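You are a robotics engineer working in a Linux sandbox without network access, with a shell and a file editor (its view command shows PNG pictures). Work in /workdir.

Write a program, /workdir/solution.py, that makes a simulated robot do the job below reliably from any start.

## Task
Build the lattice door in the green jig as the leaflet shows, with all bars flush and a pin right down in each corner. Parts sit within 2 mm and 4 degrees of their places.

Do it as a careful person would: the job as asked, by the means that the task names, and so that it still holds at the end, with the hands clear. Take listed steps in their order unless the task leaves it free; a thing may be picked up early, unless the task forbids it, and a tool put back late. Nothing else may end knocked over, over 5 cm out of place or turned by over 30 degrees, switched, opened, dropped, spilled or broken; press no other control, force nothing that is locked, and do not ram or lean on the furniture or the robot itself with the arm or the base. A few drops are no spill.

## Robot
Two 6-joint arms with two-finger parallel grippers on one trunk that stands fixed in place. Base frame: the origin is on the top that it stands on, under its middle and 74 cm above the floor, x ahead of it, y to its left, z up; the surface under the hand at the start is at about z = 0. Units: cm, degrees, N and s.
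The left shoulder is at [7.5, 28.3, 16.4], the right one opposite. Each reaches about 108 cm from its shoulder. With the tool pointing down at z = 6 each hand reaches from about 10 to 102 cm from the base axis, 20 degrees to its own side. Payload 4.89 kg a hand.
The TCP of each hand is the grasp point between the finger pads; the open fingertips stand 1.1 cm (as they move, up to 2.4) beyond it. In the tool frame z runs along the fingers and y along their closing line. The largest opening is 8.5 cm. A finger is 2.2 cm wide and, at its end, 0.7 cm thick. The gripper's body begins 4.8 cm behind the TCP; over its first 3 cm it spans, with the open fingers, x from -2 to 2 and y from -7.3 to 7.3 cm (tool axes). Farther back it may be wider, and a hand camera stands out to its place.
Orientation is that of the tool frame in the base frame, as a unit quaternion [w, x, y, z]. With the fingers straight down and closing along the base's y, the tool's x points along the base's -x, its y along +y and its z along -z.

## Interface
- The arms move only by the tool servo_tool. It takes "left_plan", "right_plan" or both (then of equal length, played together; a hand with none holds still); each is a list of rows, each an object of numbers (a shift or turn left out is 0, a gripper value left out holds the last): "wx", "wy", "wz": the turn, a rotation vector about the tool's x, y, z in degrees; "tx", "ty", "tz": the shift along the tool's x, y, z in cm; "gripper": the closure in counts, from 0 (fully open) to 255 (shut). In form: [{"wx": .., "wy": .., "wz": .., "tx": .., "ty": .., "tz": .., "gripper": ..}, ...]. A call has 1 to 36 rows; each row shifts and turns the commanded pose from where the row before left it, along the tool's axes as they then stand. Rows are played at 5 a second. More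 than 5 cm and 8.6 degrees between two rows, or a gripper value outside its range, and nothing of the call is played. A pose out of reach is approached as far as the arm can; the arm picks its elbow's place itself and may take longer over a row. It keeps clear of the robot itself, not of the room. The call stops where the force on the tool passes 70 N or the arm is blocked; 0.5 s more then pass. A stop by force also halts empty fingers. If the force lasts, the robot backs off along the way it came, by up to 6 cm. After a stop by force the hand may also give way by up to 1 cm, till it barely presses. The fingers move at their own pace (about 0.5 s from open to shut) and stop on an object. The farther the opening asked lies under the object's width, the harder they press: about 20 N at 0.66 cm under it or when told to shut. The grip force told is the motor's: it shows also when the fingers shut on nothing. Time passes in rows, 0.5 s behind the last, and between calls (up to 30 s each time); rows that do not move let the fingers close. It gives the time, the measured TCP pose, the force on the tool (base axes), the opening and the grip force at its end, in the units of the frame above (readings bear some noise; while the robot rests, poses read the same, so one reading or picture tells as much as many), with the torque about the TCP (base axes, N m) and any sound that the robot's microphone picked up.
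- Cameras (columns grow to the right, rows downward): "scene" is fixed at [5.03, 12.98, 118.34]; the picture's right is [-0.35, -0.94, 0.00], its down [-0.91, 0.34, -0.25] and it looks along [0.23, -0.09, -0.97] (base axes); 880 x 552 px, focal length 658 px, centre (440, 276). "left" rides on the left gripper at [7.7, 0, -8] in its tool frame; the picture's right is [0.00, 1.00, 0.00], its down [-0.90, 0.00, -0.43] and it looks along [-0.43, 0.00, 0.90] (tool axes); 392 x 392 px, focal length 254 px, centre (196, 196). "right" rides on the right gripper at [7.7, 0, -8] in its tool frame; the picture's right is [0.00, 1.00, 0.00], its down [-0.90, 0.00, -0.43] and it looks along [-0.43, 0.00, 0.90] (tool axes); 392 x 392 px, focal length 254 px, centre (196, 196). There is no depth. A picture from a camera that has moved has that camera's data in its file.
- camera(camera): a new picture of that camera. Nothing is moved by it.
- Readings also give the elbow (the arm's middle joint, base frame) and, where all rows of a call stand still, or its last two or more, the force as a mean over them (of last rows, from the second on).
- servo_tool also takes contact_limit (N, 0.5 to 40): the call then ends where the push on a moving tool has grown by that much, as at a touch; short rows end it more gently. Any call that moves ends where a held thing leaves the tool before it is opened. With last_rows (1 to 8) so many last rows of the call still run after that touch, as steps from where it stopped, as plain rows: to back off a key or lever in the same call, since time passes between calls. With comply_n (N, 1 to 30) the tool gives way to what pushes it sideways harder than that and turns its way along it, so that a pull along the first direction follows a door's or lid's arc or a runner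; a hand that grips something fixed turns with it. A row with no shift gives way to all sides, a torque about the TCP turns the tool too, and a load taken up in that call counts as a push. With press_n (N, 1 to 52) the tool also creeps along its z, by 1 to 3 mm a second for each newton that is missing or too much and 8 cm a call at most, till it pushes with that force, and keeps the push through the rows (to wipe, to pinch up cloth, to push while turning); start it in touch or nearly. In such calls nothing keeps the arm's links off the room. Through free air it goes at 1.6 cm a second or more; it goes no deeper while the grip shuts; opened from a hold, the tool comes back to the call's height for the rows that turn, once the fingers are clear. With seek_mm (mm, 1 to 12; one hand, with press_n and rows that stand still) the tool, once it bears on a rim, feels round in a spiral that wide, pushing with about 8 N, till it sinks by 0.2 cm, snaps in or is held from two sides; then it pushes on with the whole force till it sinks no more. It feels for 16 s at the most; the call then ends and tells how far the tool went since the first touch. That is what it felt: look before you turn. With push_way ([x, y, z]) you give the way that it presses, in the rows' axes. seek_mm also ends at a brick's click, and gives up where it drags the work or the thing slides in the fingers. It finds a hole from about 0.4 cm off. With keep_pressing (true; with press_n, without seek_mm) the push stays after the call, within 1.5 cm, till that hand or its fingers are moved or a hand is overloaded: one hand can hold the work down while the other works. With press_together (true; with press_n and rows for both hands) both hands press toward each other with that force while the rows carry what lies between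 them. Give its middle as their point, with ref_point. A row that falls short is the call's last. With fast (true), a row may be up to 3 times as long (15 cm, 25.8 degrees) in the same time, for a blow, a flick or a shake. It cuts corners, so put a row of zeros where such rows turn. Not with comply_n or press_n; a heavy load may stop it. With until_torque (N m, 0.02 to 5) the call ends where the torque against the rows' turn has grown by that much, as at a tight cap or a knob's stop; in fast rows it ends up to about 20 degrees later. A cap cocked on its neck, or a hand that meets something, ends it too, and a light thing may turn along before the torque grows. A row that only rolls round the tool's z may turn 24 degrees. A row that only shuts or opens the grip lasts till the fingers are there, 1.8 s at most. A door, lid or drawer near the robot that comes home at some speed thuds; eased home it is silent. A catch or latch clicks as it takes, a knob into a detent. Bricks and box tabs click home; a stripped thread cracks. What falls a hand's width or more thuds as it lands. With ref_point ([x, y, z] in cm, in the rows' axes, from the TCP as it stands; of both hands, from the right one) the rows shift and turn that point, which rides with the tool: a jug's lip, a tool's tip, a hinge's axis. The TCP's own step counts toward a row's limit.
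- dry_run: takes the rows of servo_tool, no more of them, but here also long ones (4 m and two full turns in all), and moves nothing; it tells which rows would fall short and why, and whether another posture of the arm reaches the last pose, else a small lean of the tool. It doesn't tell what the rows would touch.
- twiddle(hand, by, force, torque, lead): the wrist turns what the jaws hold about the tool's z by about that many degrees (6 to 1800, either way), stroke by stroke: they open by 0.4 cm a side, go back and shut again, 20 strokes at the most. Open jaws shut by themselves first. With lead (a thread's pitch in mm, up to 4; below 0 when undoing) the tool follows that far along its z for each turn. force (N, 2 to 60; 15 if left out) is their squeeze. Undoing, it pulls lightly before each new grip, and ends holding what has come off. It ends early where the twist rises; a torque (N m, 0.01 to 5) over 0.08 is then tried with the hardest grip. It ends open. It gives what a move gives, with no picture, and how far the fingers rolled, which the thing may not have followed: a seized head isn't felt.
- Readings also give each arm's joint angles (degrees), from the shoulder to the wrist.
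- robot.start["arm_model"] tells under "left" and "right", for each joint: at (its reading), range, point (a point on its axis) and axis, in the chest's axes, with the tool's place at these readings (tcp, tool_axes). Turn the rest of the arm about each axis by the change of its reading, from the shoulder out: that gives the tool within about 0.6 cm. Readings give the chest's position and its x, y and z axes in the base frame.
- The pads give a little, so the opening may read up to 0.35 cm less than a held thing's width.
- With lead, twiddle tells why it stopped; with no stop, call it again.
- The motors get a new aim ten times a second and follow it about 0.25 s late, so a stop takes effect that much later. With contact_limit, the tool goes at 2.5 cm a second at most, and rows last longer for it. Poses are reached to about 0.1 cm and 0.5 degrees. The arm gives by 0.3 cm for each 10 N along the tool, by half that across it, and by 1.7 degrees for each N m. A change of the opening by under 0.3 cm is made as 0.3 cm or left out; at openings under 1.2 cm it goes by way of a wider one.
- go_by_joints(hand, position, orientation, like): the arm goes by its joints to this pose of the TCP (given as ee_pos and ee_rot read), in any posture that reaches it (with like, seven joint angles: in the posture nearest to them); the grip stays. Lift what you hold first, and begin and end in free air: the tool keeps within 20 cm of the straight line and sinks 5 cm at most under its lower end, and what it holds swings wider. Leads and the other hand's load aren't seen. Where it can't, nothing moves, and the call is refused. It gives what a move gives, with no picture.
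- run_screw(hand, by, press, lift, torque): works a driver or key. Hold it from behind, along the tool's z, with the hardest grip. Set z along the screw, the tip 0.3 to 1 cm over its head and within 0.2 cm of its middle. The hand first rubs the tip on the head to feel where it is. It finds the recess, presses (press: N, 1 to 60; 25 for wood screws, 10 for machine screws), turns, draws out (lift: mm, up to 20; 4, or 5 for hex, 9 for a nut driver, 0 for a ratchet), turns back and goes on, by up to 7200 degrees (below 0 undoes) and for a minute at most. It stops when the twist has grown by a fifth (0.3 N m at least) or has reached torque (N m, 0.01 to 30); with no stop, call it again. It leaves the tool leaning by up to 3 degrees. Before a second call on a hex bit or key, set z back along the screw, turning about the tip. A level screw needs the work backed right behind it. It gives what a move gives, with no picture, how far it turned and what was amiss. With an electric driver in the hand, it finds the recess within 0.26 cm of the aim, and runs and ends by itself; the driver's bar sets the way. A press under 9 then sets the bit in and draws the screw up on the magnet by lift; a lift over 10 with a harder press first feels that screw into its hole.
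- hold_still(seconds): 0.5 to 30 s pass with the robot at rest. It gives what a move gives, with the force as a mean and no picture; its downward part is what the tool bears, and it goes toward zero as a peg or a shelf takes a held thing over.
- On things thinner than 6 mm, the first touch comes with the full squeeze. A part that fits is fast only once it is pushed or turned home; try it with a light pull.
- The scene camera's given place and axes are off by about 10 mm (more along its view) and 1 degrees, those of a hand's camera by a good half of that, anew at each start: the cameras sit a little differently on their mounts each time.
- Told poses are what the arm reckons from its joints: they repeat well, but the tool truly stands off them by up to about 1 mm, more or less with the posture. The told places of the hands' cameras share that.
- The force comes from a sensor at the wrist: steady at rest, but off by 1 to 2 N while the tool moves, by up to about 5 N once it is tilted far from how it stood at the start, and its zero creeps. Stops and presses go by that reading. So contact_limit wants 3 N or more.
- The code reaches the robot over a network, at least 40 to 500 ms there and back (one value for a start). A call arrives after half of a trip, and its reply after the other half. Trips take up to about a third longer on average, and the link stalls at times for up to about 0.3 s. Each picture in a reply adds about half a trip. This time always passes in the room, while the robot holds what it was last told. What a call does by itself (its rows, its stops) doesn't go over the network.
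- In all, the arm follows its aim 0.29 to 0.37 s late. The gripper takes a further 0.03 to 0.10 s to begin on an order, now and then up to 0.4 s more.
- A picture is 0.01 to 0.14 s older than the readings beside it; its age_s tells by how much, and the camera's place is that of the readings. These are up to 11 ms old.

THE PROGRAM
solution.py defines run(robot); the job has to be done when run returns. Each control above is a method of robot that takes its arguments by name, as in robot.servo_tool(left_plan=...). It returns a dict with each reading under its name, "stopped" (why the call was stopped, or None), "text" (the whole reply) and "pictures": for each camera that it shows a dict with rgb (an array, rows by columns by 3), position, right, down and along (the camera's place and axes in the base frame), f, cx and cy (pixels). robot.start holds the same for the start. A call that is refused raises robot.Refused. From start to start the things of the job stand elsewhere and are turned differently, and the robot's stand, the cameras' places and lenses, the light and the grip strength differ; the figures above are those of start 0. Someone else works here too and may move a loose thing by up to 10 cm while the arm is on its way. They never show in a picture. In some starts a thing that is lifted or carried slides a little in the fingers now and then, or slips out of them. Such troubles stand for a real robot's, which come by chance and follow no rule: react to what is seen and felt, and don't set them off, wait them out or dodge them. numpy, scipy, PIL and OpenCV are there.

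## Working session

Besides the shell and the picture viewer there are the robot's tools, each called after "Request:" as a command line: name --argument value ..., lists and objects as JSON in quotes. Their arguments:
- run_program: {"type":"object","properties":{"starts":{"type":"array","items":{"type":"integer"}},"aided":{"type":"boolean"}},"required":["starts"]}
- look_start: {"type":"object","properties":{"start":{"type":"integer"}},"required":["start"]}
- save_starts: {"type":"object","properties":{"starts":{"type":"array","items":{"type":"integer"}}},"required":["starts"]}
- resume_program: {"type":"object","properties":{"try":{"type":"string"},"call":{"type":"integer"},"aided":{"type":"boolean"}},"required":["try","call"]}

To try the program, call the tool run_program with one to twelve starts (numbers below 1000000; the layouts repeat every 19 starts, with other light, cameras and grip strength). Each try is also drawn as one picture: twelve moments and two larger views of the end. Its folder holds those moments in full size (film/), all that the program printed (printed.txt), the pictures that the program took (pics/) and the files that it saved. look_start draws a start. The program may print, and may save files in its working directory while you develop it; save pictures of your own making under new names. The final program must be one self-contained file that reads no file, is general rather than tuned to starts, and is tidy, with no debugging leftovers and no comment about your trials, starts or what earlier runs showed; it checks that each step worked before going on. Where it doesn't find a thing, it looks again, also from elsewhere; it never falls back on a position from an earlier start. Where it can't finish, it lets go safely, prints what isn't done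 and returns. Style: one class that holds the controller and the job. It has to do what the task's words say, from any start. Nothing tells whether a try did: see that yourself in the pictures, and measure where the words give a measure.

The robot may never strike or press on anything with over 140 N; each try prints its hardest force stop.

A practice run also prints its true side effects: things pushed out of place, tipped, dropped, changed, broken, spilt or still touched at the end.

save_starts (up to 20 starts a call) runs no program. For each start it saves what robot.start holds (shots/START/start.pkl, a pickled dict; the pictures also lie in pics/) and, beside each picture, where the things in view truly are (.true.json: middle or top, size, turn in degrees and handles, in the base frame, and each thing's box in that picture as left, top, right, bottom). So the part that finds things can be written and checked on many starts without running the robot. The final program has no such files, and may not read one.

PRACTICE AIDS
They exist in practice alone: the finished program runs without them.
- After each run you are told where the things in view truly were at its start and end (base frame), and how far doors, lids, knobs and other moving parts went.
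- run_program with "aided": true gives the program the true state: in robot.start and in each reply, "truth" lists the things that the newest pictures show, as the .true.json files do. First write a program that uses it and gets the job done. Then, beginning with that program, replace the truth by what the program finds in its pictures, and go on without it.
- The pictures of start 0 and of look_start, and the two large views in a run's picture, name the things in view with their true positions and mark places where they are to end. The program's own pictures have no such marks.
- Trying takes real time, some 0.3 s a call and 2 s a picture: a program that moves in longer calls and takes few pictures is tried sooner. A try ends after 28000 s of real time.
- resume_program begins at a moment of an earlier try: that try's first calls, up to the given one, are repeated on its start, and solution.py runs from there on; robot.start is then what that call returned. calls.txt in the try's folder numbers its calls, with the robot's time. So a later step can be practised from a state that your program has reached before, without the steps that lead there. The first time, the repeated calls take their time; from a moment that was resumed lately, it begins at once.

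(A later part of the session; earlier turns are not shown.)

Request:
run_program --starts '[1006,1007,1008,1009,1010,1011,1012,1013,1014,1016,1017,1018]' --aided true

```text
start 1006: the program ran to its end; ended at 78 s after 55 calls; force stops 0; side effects: none; picture: runs/028_start1006/film.png
truly, at the start (base frame, cm): long frame stile middle [26.8, 21.7, 0.9], turned 7.0 degrees; short frame rail middle [42.1, -21.4, 0.9], turned 178.0 degrees; long frame stile middle [36.6, 29.2, 0.9], turned -1.0 degrees; short frame rail middle [31.3, -52.2, 0.9], turned -178.0 degrees; long lattice bar middle [37.5, 33.4, 0.6], turned 0.0 degrees; long lattice bar middle [45.5, 37.7, 0.6], turned 177.0 degrees; long lattice bar middle [36.1, 49.8, 0.6], turned -145.0 degrees; short lattice bar middle [36.5, -28.6, 0.6], turned -25.0 degrees; short lattice bar middle [38.1, -37.7, 0.6], turned 4.0 degrees; short lattice bar middle [29.5, -43.4, 0.6], turned 14.0 degrees; short lattice bar middle [49.9, 2.1, 0.6], turned -105.0 degrees; corner pin middle [24.1, -19.8, 1.6], turned -76.0 degrees; corner pin middle [24.0, -29.2, 2.0], turned -90.0 degrees; corner pin middle [24.0, -32.8, 2.0], turned -90.0 degrees; leaflet middle [67.6, 2.5, 13.3], turned -84.0 degrees
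truly, at the end (base frame, cm): long frame stile middle [26.8, 21.7, 0.9], turned 7.0 degrees; short frame rail middle [42.1, -21.4, 0.9], turned 178.0 degrees; long frame stile middle [36.6, 29.2, 0.9], turned -1.0 degrees; short frame rail middle [31.3, -52.2, 0.9], turned -178.0 degrees; long lattice bar middle [37.5, 33.4, 0.6], turned 0.0 degrees; long lattice bar middle [45.5, 37.7, 0.6], turned 177.0 degrees; long lattice bar middle [36.1, 49.8, 0.6], turned -145.0 degrees; short lattice bar middle [36.5, -28.6, 0.6], turned -25.0 degrees; short lattice bar middle [38.1, -37.7, 0.6], turned 4.0 degrees; short lattice bar middle [29.5, -43.4, 0.6], turned 14.0 degrees; short lattice bar middle [49.9, 2.1, 0.6], turned -105.0 degrees; corner pin middle [24.1, -19.8, 1.6], turned -76.0 degrees; corner pin middle [24.0, -29.2, 2.0], turned -90.0 degrees; corner pin middle [24.0, -32.8, 2.0], turned -90.0 degrees; setting block middle [69.0, 52.0, 1.5], turned -102.0 degrees
built 0 ["AttributeError: Can't get local object 'experiment.<locals>.faulty'", '', 'real 303.41602993011475 calls 55']

start 1007: the program ran to its end; ended at 85 s after 55 calls; force stops 0; side effects: none; picture: runs/028_start1007/film.png
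truly, at the start (base frame, cm): long frame stile middle [28.6, 32.2, 0.9], turned 175.0 degrees; short frame rail middle [40.6, -14.2, 0.9], turned -22.0 degrees; long frame stile middle [37.0, 38.0, 0.9], turned 0.0 degrees; short frame rail middle [9.5, -22.0, 0.9], turned 107.0 degrees; long lattice bar middle [41.1, 43.2, 0.6], turned -174.0 degrees; long lattice bar middle [35.9, 48.1, 0.6], turned 1.0 degrees; long lattice bar middle [39.5, 55.0, 0.6], turned -16.0 degrees; short lattice bar middle [34.7, -21.8, 0.6], turned 1.0 degrees; short lattice bar middle [39.5, -26.2, 0.6], turned 6.0 degrees; short lattice bar middle [35.0, -39.6, 0.6], turned 104.0 degrees; short lattice bar middle [54.5, 6.6, 0.6], turned 101.0 degrees; leaflet middle [70.5, 15.0, 13.3], turned -90.0 degrees
truly, at the end (base frame, cm): long frame stile middle [28.6, 32.2, 0.9], turned 175.0 degrees; short frame rail middle [40.6, -14.2, 0.9], turned -22.0 degrees; long frame stile middle [37.0, 38.0, 0.9], turned 0.0 degrees; short frame rail middle [9.5, -22.0, 0.9], turned 107.0 degrees; long lattice bar middle [41.1, 43.2, 0.6], turned -174.0 degrees; long lattice bar middle [35.9, 48.1, 0.6], turned 1.0 degrees; long lattice bar middle [39.5, 55.0, 0.6], turned -16.0 degrees; short lattice bar middle [34.7, -21.8, 0.6], turned 1.0 degrees; short lattice bar middle [39.5, -26.2, 0.6], turned 6.0 degrees; short lattice bar middle [35.0, -39.6, 0.6], turned 104.0 degrees; short lattice bar middle [54.5, 6.6, 0.6], turned 101.0 degrees; setting block middle [69.0, 62.0, 1.5], turned -102.0 degrees
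built 0 ["AttributeError: Can't get local object 'experiment.<locals>.faulty'", '', 'real 322.73114013671875 calls 55']

start 1008: the program ran to its end; ended at 80 s after 55 calls; force stops 0; side effects: none; picture: runs/028_start1008/film.png
truly, at the start (base frame, cm): long frame stile middle [29.2, 31.6, 0.9], turned -4.0 degrees; short frame rail middle [13.4, -15.6, 0.9], turned 100.0 degrees; long frame stile middle [36.4, 38.5, 0.9], turned -3.0 degrees; short frame rail middle [45.2, -14.5, 0.9], turned -1.0 degrees; long lattice bar middle [40.4, 43.7, 0.6], turned -3.0 degrees; long lattice bar middle [32.5, 48.3, 0.6], turned 4.0 degrees; long lattice bar middle [20.3, 59.7, 0.6], turned 145.0 degrees; short lattice bar middle [43.2, -20.7, 0.6], turned -13.0 degrees; short lattice bar middle [41.5, -30.8, 0.6], turned -31.0 degrees; short lattice bar middle [38.3, -43.9, 0.6], turned 174.0 degrees; short lattice bar middle [51.7, 6.6, 0.6], turned -76.0 degrees; corner pin middle [24.0, -19.2, 2.0], turned -90.0 degrees; corner pin middle [24.0, -22.8, 2.0], turned -90.0 degrees; corner pin middle [28.1, -32.0, 1.6], turned 95.0 degrees; leaflet middle [69.1, 14.1, 13.3], turned -84.0 degrees; setting block middle [69.0, 62.0, 1.5], turned -102.0 degrees
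truly, at the end (base frame, cm): long frame stile middle [29.2, 31.6, 0.9], turned -4.0 degrees; short frame rail middle [13.4, -15.6, 0.9], turned 100.0 degrees; long frame stile middle [36.4, 38.5, 0.9], turned -3.0 degrees; short frame rail middle [45.2, -14.5, 0.9], turned -1.0 degrees; long lattice bar middle [40.4, 43.7, 0.6], turned -3.0 degrees; long lattice bar middle [32.5, 48.3, 0.6], turned 4.0 degrees; long lattice bar middle [20.3, 59.7, 0.6], turned 145.0 degrees; short lattice bar middle [43.2, -20.7, 0.6], turned -13.0 degrees; short lattice bar middle [41.5, -30.8, 0.6], turned -31.0 degrees; short lattice bar middle [38.3, -43.9, 0.6], turned 174.0 degrees; short lattice bar middle [51.7, 6.6, 0.6], turned -76.0 degrees; corner pin middle [30.0, -11.0, 1.6], turned 110.0 degrees; corner pin middle [24.0, -19.2, 2.0], turned -90.0 degrees; corner pin middle [24.0, -22.8, 2.0], turned -90.0 degrees; corner pin middle [28.1, -32.0, 1.6], turned 95.0 degrees; setting block middle [69.0, 62.0, 1.5], turned -102.0 degrees
built 0 ["AttributeError: Can't get local object 'experiment.<locals>.faulty'", '', 'real 318.74116253852844 calls 55']

start 1009: the program ran to its end; ended at 79 s after 56 calls; force stops 0; side effects: none; picture: runs/028_start1009/film.png
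truly, at the start (base frame, cm): long frame stile middle [23.3, 21.0, 0.9], turned 11.0 degrees; long frame stile middle [36.0, 29.1, 0.9], turned 0.0 degrees; short frame rail middle [32.8, -21.6, 0.9], turned -2.0 degrees; long lattice bar middle [25.3, 34.6, 0.6], turned 1.0 degrees; long lattice bar middle [27.5, 39.8, 0.6], turned -5.0 degrees; long lattice bar middle [31.5, 49.0, 0.6], turned 169.0 degrees; short lattice bar middle [31.7, -28.3, 0.6], turned 4.0 degrees; short lattice bar middle [45.4, -35.5, 0.6], turned 13.0 degrees; short lattice bar middle [33.7, -48.0, 0.6], turned 69.0 degrees; short lattice bar middle [48.7, -1.8, 0.6], turned -89.0 degrees; corner pin middle [19.0, -29.2, 2.0], turned -90.0 degrees; corner pin middle [19.0, -32.8, 2.0], turned -90.0 degrees; corner pin middle [33.7, -37.6, 1.6], turned -23.0 degrees; leaflet middle [63.4, 3.6, 13.3], turned -93.0 degrees
truly, at the end (base frame, cm): long frame stile middle [23.3, 21.0, 0.9], turned 11.0 degrees; long frame stile middle [36.0, 29.1, 0.9], turned 0.0 degrees; short frame rail middle [32.8, -21.6, 0.9], turned -2.0 degrees; long lattice bar middle [25.3, 34.6, 0.6], turned 1.0 degrees; long lattice bar middle [27.5, 39.8, 0.6], turned -5.0 degrees; long lattice bar middle [31.5, 49.0, 0.6], turned 169.0 degrees; short lattice bar middle [31.7, -28.3, 0.6], turned 4.0 degrees; short lattice bar middle [45.4, -35.5, 0.6], turned 13.0 degrees; short lattice bar middle [33.7, -48.0, 0.6], turned 69.0 degrees; short lattice bar middle [48.7, -1.8, 0.6], turned -89.0 degrees; corner pin middle [19.0, -29.2, 2.0], turned -90.0 degrees; corner pin middle [19.0, -32.8, 2.0], turned -90.0 degrees; corner pin middle [33.7, -37.6, 1.6], turned -23.0 degrees; setting block middle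 [64.0, 52.0, 1.5], turned -102.0 degrees
built 0 ["AttributeError: Can't get local object 'experiment.<locals>.faulty'", '', 'real 322.37094044685364 calls 56']

start 1010: the program ran to its end; ended at 81 s after 55 calls; force stops 0; side effects: none; picture: runs/028_start1010/film.png
truly, at the start (base frame, cm): long frame stile middle [40.7, 21.3, 0.9], turned 4.0 degrees; short frame rail middle [42.5, -21.3, 0.9], turned 1.0 degrees; long frame stile middle [39.4, 27.4, 0.9], turned 0.0 degrees; short frame rail middle [50.9, -26.3, 0.9], turned 178.0 degrees; long lattice bar middle [33.3, 32.4, 0.6], turned 5.0 degrees; long lattice bar middle [28.1, 40.6, 0.6], turned 2.0 degrees; long lattice bar middle [40.7, 45.1, 0.6], turned 175.0 degrees; short lattice bar middle [48.1, -31.1, 0.6], turned 5.0 degrees; short lattice bar middle [47.2, -37.3, 0.6], turned -174.0 degrees; short lattice bar middle [33.7, -50.7, 0.6], turned 167.0 degrees; short lattice bar middle [51.7, -3.8, 0.6], turned -104.0 degrees; corner pin middle [9.1, -11.2, 1.6], turned -161.0 degrees; corner pin middle [24.0, -25.5, 2.0], turned -72.0 degrees; corner pin middle [24.3, -41.7, 1.6], turned 48.0 degrees; leaflet middle [69.6, 1.6, 13.3], turned -90.0 degrees
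truly, at the end (base frame, cm): long frame stile middle [40.7, 21.3, 0.9], turned 4.0 degrees; short frame rail middle [42.5, -21.3, 0.9], turned 1.0 degrees; long frame stile middle [39.4, 27.4, 0.9], turned 0.0 degrees; short frame rail middle [50.9, -26.3, 0.9], turned 178.0 degrees; long lattice bar middle [33.3, 32.4, 0.6], turned 5.0 degrees; long lattice bar middle [28.1, 40.6, 0.6], turned 2.0 degrees; long lattice bar middle [40.7, 45.1, 0.6], turned 175.0 degrees; short lattice bar middle [48.1, -31.1, 0.6], turned 5.0 degrees; short lattice bar middle [47.2, -37.3, 0.6], turned -174.0 degrees; short lattice bar middle [33.7, -50.7, 0.6], turned 167.0 degrees; short lattice bar middle [51.7, -3.8, 0.6], turned -104.0 degrees; corner pin middle [9.1, -11.2, 1.6], turned -161.0 degrees; corner pin middle [24.0, -25.5, 2.0], turned -72.0 degrees; corner pin middle [24.3, -41.7, 1.6], turned 48.0 degrees; setting block middle [69.0, 52.0, 1.5], turned -102.0 degrees
built 0 ["AttributeError: Can't get local object 'experiment.<locals>.faulty'", '', 'real 342.2437996864319 calls 55']

start 1011: the program ran to its end; ended at 102 s after 56 calls; force stops 0; side effects: none; picture: runs/028_start1011/film.png
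truly, at the start (base frame, cm): long frame stile middle [34.0, 7.2, 0.9], turned 177.0 degrees; short frame rail middle [40.7, -36.0, 0.9], turned 8.0 degrees; long frame stile middle [36.6, 12.2, 0.9], turned -1.0 degrees; short frame rail middle [40.0, -43.4, 0.9], turned 2.0 degrees; long lattice bar middle [44.7, 18.1, 0.6], turned -173.0 degrees; long lattice bar middle [31.8, 22.9, 0.6], turned 1.0 degrees; long lattice bar middle [25.6, 27.9, 0.6], turned 178.0 degrees; short lattice bar middle [41.1, -48.7, 0.6], turned 0.0 degrees; short lattice bar middle [38.7, -54.9, 0.6], turned -10.0 degrees; short lattice bar middle [50.6, -63.4, 0.6], turned -6.0 degrees; short lattice bar middle [54.3, -10.7, 0.6], turned -113.0 degrees; corner pin middle [24.0, -40.6, 2.0], turned -90.0 degrees; corner pin middle [24.4, -58.5, 1.6], turned 165.0 degrees; leaflet middle [69.7, -2.9, 13.3], turned -91.0 degrees
truly, at the end (base frame, cm): long frame stile middle [34.0, 7.2, 0.9], turned 177.0 degrees; short frame rail middle [40.7, -36.0, 0.9], turned 8.0 degrees; long frame stile middle [36.6, 12.2, 0.9], turned -1.0 degrees; short frame rail middle [40.0, -43.4, 0.9], turned 2.0 degrees; long lattice bar middle [44.7, 18.1, 0.6], turned -173.0 degrees; long lattice bar middle [31.8, 22.9, 0.6], turned 1.0 degrees; long lattice bar middle [25.6, 27.9, 0.6], turned 178.0 degrees; short lattice bar middle [41.1, -48.7, 0.6], turned 0.0 degrees; short lattice bar middle [38.7, -54.9, 0.6], turned -10.0 degrees; short lattice bar middle [50.6, -63.4, 0.6], turned -6.0 degrees; short lattice bar middle [54.3, -10.7, 0.6], turned -113.0 degrees; corner pin middle [24.0, -40.6, 2.0], turned -90.0 degrees; corner pin middle [24.4, -58.5, 1.6], turned 165.0 degrees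; setting block middle [69.0, 37.0, 1.5], turned -102.0 degrees
built 0 ["AttributeError: Can't get local object 'experiment.<locals>.faulty'", '', 'real 387.1430342197418 calls 56']

start 1012: the program ran to its end; ended at 82 s after 56 calls; force stops 0; side effects: none; picture: runs/028_start1012/film.png
truly, at the start (base frame, cm): long frame stile middle [28.4, 9.1, 0.9], turned 6.0 degrees; short frame rail middle [45.2, -37.2, 0.9], turned 180.0 degrees; long frame stile middle [40.7, 35.1, 0.9], turned -178.0 degrees; short frame rail middle [41.5, -42.6, 0.9], turned -4.0 degrees; long lattice bar middle [38.6, 16.5, 0.6], turned -3.0 degrees; long lattice bar middle [37.0, 21.6, 0.6], turned -4.0 degrees; long lattice bar middle [28.7, 26.3, 0.6], turned 1.0 degrees; short lattice bar middle [36.5, -48.3, 0.6], turned 4.0 degrees; short lattice bar middle [39.0, -52.5, 0.6], turned 0.0 degrees; short lattice bar middle [36.5, -64.1, 0.6], turned -56.0 degrees; short lattice bar middle [50.5, -14.3, 0.6], turned -94.0 degrees; corner pin middle [17.7, -31.5, 1.6], turned 176.0 degrees; corner pin middle [24.0, -44.2, 2.0], turned -90.0 degrees; corner pin middle [24.0, -47.8, 2.0], turned -90.0 degrees; leaflet middle [68.5, -10.8, 13.3], turned -83.0 degrees
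truly, at the end (base frame, cm): long frame stile middle [28.4, 9.1, 0.9], turned 6.0 degrees; short frame rail middle [45.2, -37.2, 0.9], turned 180.0 degrees; long frame stile middle [40.7, 35.1, 0.9], turned -178.0 degrees; short frame rail middle [41.5, -42.6, 0.9], turned -4.0 degrees; long lattice bar middle [38.6, 16.5, 0.6], turned -3.0 degrees; long lattice bar middle [37.0, 21.6, 0.6], turned -4.0 degrees; long lattice bar middle [28.7, 26.3, 0.6], turned 1.0 degrees; short lattice bar middle [36.5, -48.3, 0.6], turned 4.0 degrees; short lattice bar middle [39.0, -52.5, 0.6], turned 0.0 degrees; short lattice bar middle [36.5, -64.1, 0.6], turned -56.0 degrees; short lattice bar middle [50.5, -14.3, 0.6], turned -94.0 degrees; corner pin middle [17.7, -31.5, 1.6], turned 176.0 degrees; corner pin middle [24.0, -44.2, 2.0], turned -90.0 degrees; corner pin middle [24.0, -47.8, 2.0], turned -90.0 degrees; corner pin middle [22.5, -55.9, 1.6], turned -26.0 degrees; setting block middle [69.0, 37.0, 1.5], turned -102.0 degrees
built 0 ["AttributeError: Can't get local object 'experiment.<locals>.faulty'", '', 'real 341.26874017715454 calls 56']

start 1013: the program ran to its end; ended at 102 s after 55 calls; force stops 0; side effects: none; picture: runs/028_start1013/film.png
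truly, at the start (base frame, cm): long frame stile middle [32.4, 22.6, 0.9], turned -8.0 degrees; short frame rail middle [40.9, -25.1, 0.9], turned 21.0 degrees; long frame stile middle [28.5, 51.9, 0.9], turned -164.0 degrees; short frame rail middle [40.7, -50.1, 0.9], turned -151.0 degrees; long lattice bar middle [36.7, 33.5, 0.6], turned 5.0 degrees; long lattice bar middle [37.3, 38.5, 0.6], turned 1.0 degrees; long lattice bar middle [26.7, 42.4, 0.6], turned 176.0 degrees; short lattice bar middle [39.9, -33.9, 0.6], turned 3.0 degrees; short lattice bar middle [37.8, -37.9, 0.6], turned -5.0 degrees; short lattice bar middle [39.0, -41.8, 0.6], turned 0.0 degrees; short lattice bar middle [50.1, 4.0, 0.6], turned -93.0 degrees; corner pin middle [19.8, -5.8, 1.6], turned 103.0 degrees; corner pin middle [24.0, -29.2, 2.0], turned -90.0 degrees; corner pin middle [24.0, -32.8, 2.0], turned -90.0 degrees; corner pin middle [24.0, -36.4, 2.0], turned -90.0 degrees; setting block middle [69.0, 52.0, 1.5], turned -102.0 degrees
truly, at the end (base frame, cm): long frame stile middle [32.4, 22.6, 0.9], turned -8.0 degrees; short frame rail middle [40.9, -25.1, 0.9], turned 21.0 degrees; long frame stile middle [28.5, 51.9, 0.9], turned -164.0 degrees; short frame rail middle [40.7, -50.1, 0.9], turned -151.0 degrees; long lattice bar middle [36.7, 33.5, 0.6], turned 5.0 degrees; long lattice bar middle [37.3, 38.5, 0.6], turned 1.0 degrees; long lattice bar middle [26.7, 42.4, 0.6], turned 176.0 degrees; short lattice bar middle [39.9, -33.9, 0.6], turned 3.0 degrees; short lattice bar middle [37.8, -37.9, 0.6], turned -5.0 degrees; short lattice bar middle [39.0, -41.8, 0.6], turned 0.0 degrees; short lattice bar middle [50.1, 4.0, 0.6], turned -93.0 degrees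; corner pin middle [19.8, -5.8, 1.6], turned 103.0 degrees; corner pin middle [24.0, -29.2, 2.0], turned -90.0 degrees; corner pin middle [24.0, -32.8, 2.0], turned -90.0 degrees; corner pin middle [24.0, -36.4, 2.0], turned -90.0 degrees; setting block middle [69.0, 52.0, 1.5], turned -102.0 degrees
built 0 ["AttributeError: Can't get local object 'experiment.<locals>.faulty'", '', 'real 411.22096705436707 calls 55']

start 1014: the program ran to its end; ended at 91 s after 58 calls; force stops 0; side effects: none; picture: runs/028_start1014/film.png
truly, at the start (base frame, cm): long frame stile middle [39.6, 37.8, 0.9], turned 3.0 degrees; short frame rail middle [5.4, -24.2, 0.9], turned 103.0 degrees; long frame stile middle [35.5, 43.7, 0.9], turned 4.0 degrees; short frame rail middle [35.5, -10.5, 0.9], turned -16.0 degrees; long lattice bar middle [32.0, 48.2, 0.6], turned 0.0 degrees; long lattice bar middle [24.4, 52.7, 0.6], turned 179.0 degrees; long lattice bar middle [27.6, 66.2, 0.6], turned -5.0 degrees; short lattice bar middle [40.4, -17.1, 0.6], turned -2.0 degrees; short lattice bar middle [32.4, -21.8, 0.6], turned 3.0 degrees; short lattice bar middle [44.0, -31.0, 0.6], turned 45.0 degrees; short lattice bar middle [44.5, 22.0, 0.6], turned -83.0 degrees; corner pin middle [28.3, -25.5, 1.6], turned -78.0 degrees; leaflet middle [58.7, 8.3, 13.3], turned -89.0 degrees; setting block middle [64.0, 67.0, 1.5], turned -102.0 degrees
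truly, at the end (base frame, cm): long frame stile middle [39.6, 37.8, 0.9], turned 3.0 degrees; short frame rail middle [5.4, -24.2, 0.9], turned 103.0 degrees; long frame stile middle [35.5, 43.7, 0.9], turned 4.0 degrees; short frame rail middle [35.5, -10.5, 0.9], turned -16.0 degrees; long lattice bar middle [32.0, 48.2, 0.6], turned 0.0 degrees; long lattice bar middle [24.4, 52.7, 0.6], turned 179.0 degrees; long lattice bar middle [27.6, 66.2, 0.6], turned -5.0 degrees; short lattice bar middle [40.4, -17.1, 0.6], turned -2.0 degrees; short lattice bar middle [32.4, -21.8, 0.6], turned 3.0 degrees; short lattice bar middle [44.0, -31.0, 0.6], turned 45.0 degrees; short lattice bar middle [44.5, 22.0, 0.6], turned -83.0 degrees; corner pin middle [28.3, -25.5, 1.6], turned -78.0 degrees; setting block middle [64.0, 67.0, 1.5], turned -102.0 degrees
built 0 ["AttributeError: Can't get local object 'experiment.<locals>.faulty'", '', 'real 347.3216595649719 calls 58']

start 1016: the program ran to its end; ended at 105 s after 56 calls; force stops 0; side effects: none; picture: runs/028_start1016/film.png
truly, at the start (base frame, cm): long frame stile middle [36.1, 56.6, 0.9], turned 16.0 degrees; short frame rail middle [31.4, -17.3, 0.9], turned 5.0 degrees; long frame stile middle [34.2, 27.4, 0.9], turned -12.0 degrees; short frame rail middle [31.4, -24.0, 0.9], turned -3.0 degrees; long lattice bar middle [33.2, 38.1, 0.6], turned -13.0 degrees; long lattice bar middle [32.9, 44.2, 0.6], turned 180.0 degrees; long lattice bar middle [32.9, 47.7, 0.6], turned 0.0 degrees; short lattice bar middle [34.1, -29.1, 0.6], turned -3.0 degrees; short lattice bar middle [36.1, -36.2, 0.6], turned -2.0 degrees; short lattice bar middle [39.0, -47.8, 0.6], turned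 101.0 degrees; short lattice bar middle [45.5, -1.9, 0.6], turned 98.0 degrees; corner pin middle [19.0, -20.6, 2.0], turned -90.0 degrees; corner pin middle [19.0, -24.2, 2.0], turned -90.0 degrees; corner pin middle [19.0, -27.8, 2.0], turned -90.0 degrees; corner pin middle [23.7, -35.6, 1.6], turned 77.0 degrees; leaflet middle [63.4, 14.9, 13.3], turned -88.0 degrees
truly, at the end (base frame, cm): long frame stile middle [36.1, 56.6, 0.9], turned 16.0 degrees; short frame rail middle [31.4, -17.3, 0.9], turned 5.0 degrees; long frame stile middle [34.2, 27.4, 0.9], turned -12.0 degrees; short frame rail middle [31.4, -24.0, 0.9], turned -3.0 degrees; long lattice bar middle [33.2, 38.1, 0.6], turned -13.0 degrees; long lattice bar middle [32.9, 44.2, 0.6], turned 180.0 degrees; long lattice bar middle [32.9, 47.7, 0.6], turned 0.0 degrees; short lattice bar middle [34.1, -29.1, 0.6], turned -3.0 degrees; short lattice bar middle [36.1, -36.2, 0.6], turned -2.0 degrees; short lattice bar middle [39.0, -47.8, 0.6], turned 101.0 degrees; short lattice bar middle [45.5, -1.9, 0.6], turned 98.0 degrees; corner pin middle [19.0, -20.6, 2.0], turned -90.0 degrees; corner pin middle [19.0, -24.2, 2.0], turned -90.0 degrees; corner pin middle [19.0, -27.8, 2.0], turned -90.0 degrees; corner pin middle [23.7, -35.6, 1.6], turned 77.0 degrees; setting block middle [64.0, 57.0, 1.5], turned -102.0 degrees
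built 0 ["AttributeError: Can't get local object 'experiment.<locals>.faulty'", '', 'real 384.76517486572266 calls 56']

start 1017: the program ran to its end; ended at 80 s after 55 calls; force stops 0; side effects: none; picture: runs/028_start1017/film.png
truly, at the start (base frame, cm): long frame stile middle [20.1, 20.6, 0.9], turned -178.0 degrees; short frame rail middle [45.2, -22.1, 0.9], turned -6.0 degrees; long frame stile middle [43.3, 28.1, 0.9], turned -4.0 degrees; short frame rail middle [38.8, -28.5, 0.9], turned 5.0 degrees; long lattice bar middle [38.8, 33.1, 0.6], turned 1.0 degrees; long lattice bar middle [37.0, 37.5, 0.6], turned 0.0 degrees; long lattice bar middle [43.1, 45.6, 0.6], turned -21.0 degrees; short lattice bar middle [41.3, -33.5, 0.6], turned 0.0 degrees; short lattice bar middle [41.0, -37.7, 0.6], turned 4.0 degrees; short lattice bar middle [51.2, -41.8, 0.6], turned -6.0 degrees; short lattice bar middle [53.3, -2.2, 0.6], turned 75.0 degrees; corner pin middle [19.9, -8.9, 1.6], turned 43.0 degrees; corner pin middle [18.0, -26.5, 1.6], turned 179.0 degrees; corner pin middle [24.0, -32.8, 2.0], turned -90.0 degrees; corner pin middle [12.8, -29.9, 1.6], turned -173.0 degrees; leaflet middle [69.6, 0.3, 13.3], turned -86.0 degrees
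truly, at the end (base frame, cm): long frame stile middle [20.1, 20.6, 0.9], turned -178.0 degrees; short frame rail middle [45.2, -22.1, 0.9], turned -6.0 degrees; long frame stile middle [43.3, 28.1, 0.9], turned -4.0 degrees; short frame rail middle [38.8, -28.5, 0.9], turned 5.0 degrees; long lattice bar middle [38.8, 33.1, 0.6], turned 1.0 degrees; long lattice bar middle [37.0, 37.5, 0.6], turned 0.0 degrees; long lattice bar middle [43.1, 45.6, 0.6], turned -21.0 degrees; short lattice bar middle [41.3, -33.5, 0.6], turned 0.0 degrees; short lattice bar middle [41.0, -37.7, 0.6], turned 4.0 degrees; short lattice bar middle [51.2, -41.8, 0.6], turned -6.0 degrees; short lattice bar middle [53.3, -2.2, 0.6], turned 75.0 degrees; corner pin middle [19.9, -8.9, 1.6], turned 43.0 degrees; corner pin middle [18.0, -26.5, 1.6], turned 179.0 degrees; corner pin middle [24.0, -32.8, 2.0], turned -90.0 degrees; corner pin middle [12.8, -29.9, 1.6], turned -173.0 degrees; setting block middle [69.0, 52.0, 1.5], turned -102.0 degrees
built 0 ["AttributeError: Can't get local object 'experiment.<locals>.faulty'", '', 'real 317.2958564758301 calls 55']

start 1018: the program ran to its end; ended at 81 s after 55 calls; force stops 0; side effects: none; picture: runs/028_start1018/film.png
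truly, at the start (base frame, cm): long frame stile middle [28.0, 30.1, 0.9], turned 0.0 degrees; short frame rail middle [7.8, -16.6, 0.9], turned -93.0 degrees; long frame stile middle [38.2, 36.1, 0.9], turned 6.0 degrees; short frame rail middle [44.0, -17.6, 0.9], turned 6.0 degrees; long lattice bar middle [32.7, 43.3, 0.6], turned 176.0 degrees; long lattice bar middle [45.4, 48.4, 0.6], turned 1.0 degrees; long lattice bar middle [35.4, 61.6, 0.6], turned 41.0 degrees; short lattice bar middle [44.3, -24.6, 0.6], turned 1.0 degrees; short lattice bar middle [47.2, -31.5, 0.6], turned -167.0 degrees; short lattice bar middle [40.0, -44.6, 0.6], turned -139.0 degrees; short lattice bar middle [49.4, 7.0, 0.6], turned -90.0 degrees; corner pin middle [19.9, -5.2, 1.6], turned -85.0 degrees; corner pin middle [24.0, -19.2, 2.0], turned -90.0 degrees; corner pin middle [24.0, -22.8, 2.0], turned -90.0 degrees; corner pin middle [24.0, -26.4, 2.0], turned -90.0 degrees; leaflet middle [63.5, 8.7, 13.3], turned -90.0 degrees
truly, at the end (base frame, cm): long frame stile middle [28.0, 30.1, 0.9], turned 0.0 degrees; short frame rail middle [7.8, -16.6, 0.9], turned -93.0 degrees; long frame stile middle [38.2, 36.1, 0.9], turned 6.0 degrees; short frame rail middle [44.0, -17.6, 0.9], turned 6.0 degrees; long lattice bar middle [32.7, 43.3, 0.6], turned 176.0 degrees; long lattice bar middle [45.4, 48.4, 0.6], turned 1.0 degrees; long lattice bar middle [35.4, 61.6, 0.6], turned 41.0 degrees; short lattice bar middle [44.3, -24.6, 0.6], turned 1.0 degrees; short lattice bar middle [47.2, -31.5, 0.6], turned -167.0 degrees; short lattice bar middle [40.0, -44.6, 0.6], turned -139.0 degrees; short lattice bar middle [49.4, 7.0, 0.6], turned -90.0 degrees; corner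 pin middle [19.9, -5.2, 1.6], turned -85.0 degrees; corner pin middle [24.0, -19.2, 2.0], turned -90.0 degrees; corner pin middle [24.0, -22.8, 2.0], turned -90.0 degrees; corner pin middle [24.0, -26.4, 2.0], turned -90.0 degrees; setting block middle [69.0, 62.0, 1.5], turned -102.0 degrees
built 0 ["AttributeError: Can't get local object 'experiment.<locals>.faulty'", '', 'real 341.4517705440521 calls 55']
```

```bash
cd /workdir && ls && cat build.sh && cat src/z_dev.py && cat exp/drops.py && wc -l src/*.py
```

```text
__pycache__
build.sh
chk.py
cov.py
dimfit.py
ev.sh
exp
explore_base.py
f1.pkl
f1.py
f1r.pkl
f2.py
f3.py
f4.py
f4_0.pkl
f4_8.pkl
f5.py
f5_0.pkl
f5_8.pkl
f5b.py
f6.py
f6_0.pkl
f6_8.pkl
f7.py
f8.pkl
f8.py
f9.py
frompics.py
g1.py
i1.pkl
i1.py
i2.py
i3.py
i4.py
i5.py
i6.py
inhand.py
lg.sh
lib.py
main.py
montage.py
old
ortho.py
pics
pm.py
r1.py
r2.py
r3.py
reach_S.pkl
rs.sh
runs
seg.sh
shots
solution.py
src
start0
stats.py
strip.py
stub.py
t.py
t0.py
t1.py
t2.py
t3.py
t4.py
t5.py
truth.py
view
#!/bin/bash
cd /workdir
cat src/a_geometry.py src/b_vision.py src/c_find.py src/d_motion.py src/e_job.py > main.py
if [ "$1" = final ]; then python strip.py; else cat main.py src/z_dev.py ${1:-exp/plain.py} > solution.py; fi
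python -m py_compile solution.py


# ======== development harness
import pickle, json, os, time, traceback
np.set_printoptions(precision=3, suppress=True, linewidth=200)
SHAPES = {s.name: s for s in (JIG, STILE, RAIL, LONG_BAR, SHORT_BAR, PIN)}

class Pk(pickle.Pickler):
    def persistent_id(s, o):
        if isinstance(o, Record):
            for k, v in SHAPES.items():
                if o is v: return k
class Unpk(pickle.Unpickler):
    def persistent_load(s, k): return SHAPES[k]

class Spy:
    def __init__(s, robot):
        s.r = robot; s.start = robot.start; s.Refused = robot.Refused; s.n = 0; s.log = []; s.t0 = time.time()
    def __getattr__(s, name):
        def call(**k):
            s.n += 1
            try: r = getattr(s.r, name)(**k)
            except Exception as e:
                print('  #%d %s REFUSED %s' % (s.n, name, e)); raise
            h = 'left' if 'left_plan' in k or k.get('hand') == 'left' or k.get('camera') == 'left' else 'right'
            ex = [a for a in r['text'].split('\n') if a and not a.startswith(('time_s', 'left_', 'right_', 'chest', 'left joints', 'right joints'))]
            opts = {a: b for a, b in k.items() if not a.endswith('_plan') and a != 'push_way'}
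            if 'left_ee_pos' in r and name != 'dry_run':
                print('  #%d %s[%d] %s t=%.0f p=%s F=%s T=%s w=%s/%s %s %s' % (s.n, h[0], len(k.get(h + '_plan', [])), opts or '', r['time_s'], r[h + '_ee_pos'], r.get(h + '_mean force') or r[h + '_force'], r[h + '_ft_torque'], r[h + '_grip_width'], r[h + '_finger_force'], ('STOPPED ' + r['stopped'][:90]) if r['stopped'] else '', ' / '.join(a for a in ex if not a.startswith(('stopped in', 'stops so far')))[:200]))
            elif name == 'dry_run': print('  #%d dry %s' % (s.n, r['text'][:260].replace('\n', ' / ')))
            s.log.append((name, k, {a: b for a, b in r.items()}))
            return r
        return call

class Dev(LatticeDoor):
    shots = []; base = 0
    def shoot(s):
        hand = s.hand; shot = super().shoot(); shot.n = s.robot.n
        pic = s.robot.log[-1][2]['pictures'][hand]
        s.shots.append(dict(n=shot.n, hand=hand, tool=shot.tool, camera=shot.camera, opening=shot.opening, f=shot.f, rgb=pic['rgb'], cast=s.cast[hand], truth=s.robot.log[-1][2].get('truth'), k=len(s.built), load=s.load and (s.load.shape.name, s.load.held)))
        shot.raw = pic['rgb']
        print('  #%d shot %d' % (shot.n, len(s.shots) - 1))
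        return shot
    def prepare(s):
        super().prepare(); s.snapshot('prepared')
    def install(s, shape, place):
        super().install(shape, place); s.snapshot('done ' + shape.name)
    def snapshot(s, tag):
        st = {k: v for k, v in s.__dict__.items() if k not in ('robot',)}
        st['surveys'] = [Record(**{k: v for k, v in x.__dict__.items() if k not in ('layers', 'free', 'clear')}) for x in s.surveys]
        with open('state_%d.pkl' % (s.robot.n + s.base), 'wb') as f: Pk(f).dump(st)
        print('== %s at call %d (real %.0f s, cpu %.0f s)' % (tag, s.robot.n + s.base, time.time() - s.robot.t0, time.process_time()))
    def restore(s, path):
        s.__dict__.update(Unpk(open(path, 'rb')).load()); s.take_in(s.robot.start)
        s.base = int(path.split('_')[-1][:-4])
        for x in s.surveys: x.layers = colour_layers(x.raw.astype(np.float32), s.cast[x.hand]); x.free = x.clear = free_view(x, 3)

def run(robot):
    import sys, io
    out = sys.stdout; log = open('log.txt', 'w'); sys.stdout = log
    spy = Spy(robot); job = Dev(spy)
    try:
        experiment(job)
    except Exception:
        print(traceback.format_exc())
    finally:
        pickle.dump(dict(shots=job.shots, built=[(a.name, b) for a, b in job.built], mount=job.mount, jig=job.jig, leaflet=job.leaflet), open('rec.pkl', 'wb'))
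        print('real', time.time() - spy.t0, 'calls', spy.n)
        sys.stdout = out; log.close(); print('built', len(job.built), open('log.txt').read().strip().split('\n')[-3:])

def experiment(job):
    rng = np.random.default_rng(int(job.robot.start['pictures']['left']['rgb'].sum()))
    todo = set(rng.choice(15, 4, replace=False).tolist())
    travel = job.travel
    def faulty(goal, opening=None):
        if job.load is None or len(job.built) not in todo:
            return travel(goal, opening)
        todo.discard(len(job.built))
        found = job.way_to(goal, job.opening[job.hand])
        if found is None: return False
        tools = found[0] + found[1]
        job.play(rows_for(job.here, tools[:1 + int(rng.uniform() ** 1.5 * len(tools))]))
        print('DROPPED', job.load.shape.name, (job.here @ job.load.held)[:3, 3])
        job.play([grip(job.opening[job.hand] + 1.2), {}, {}, {}, grip(0)])
        return False
    job.travel = faulty
    LatticeDoor.run(job)
  214 src/a_geometry.py
  266 src/b_vision.py
  207 src/c_find.py
  279 src/d_motion.py
  631 src/e_job.py
   69 src/z_dev.py
 1666 total
```

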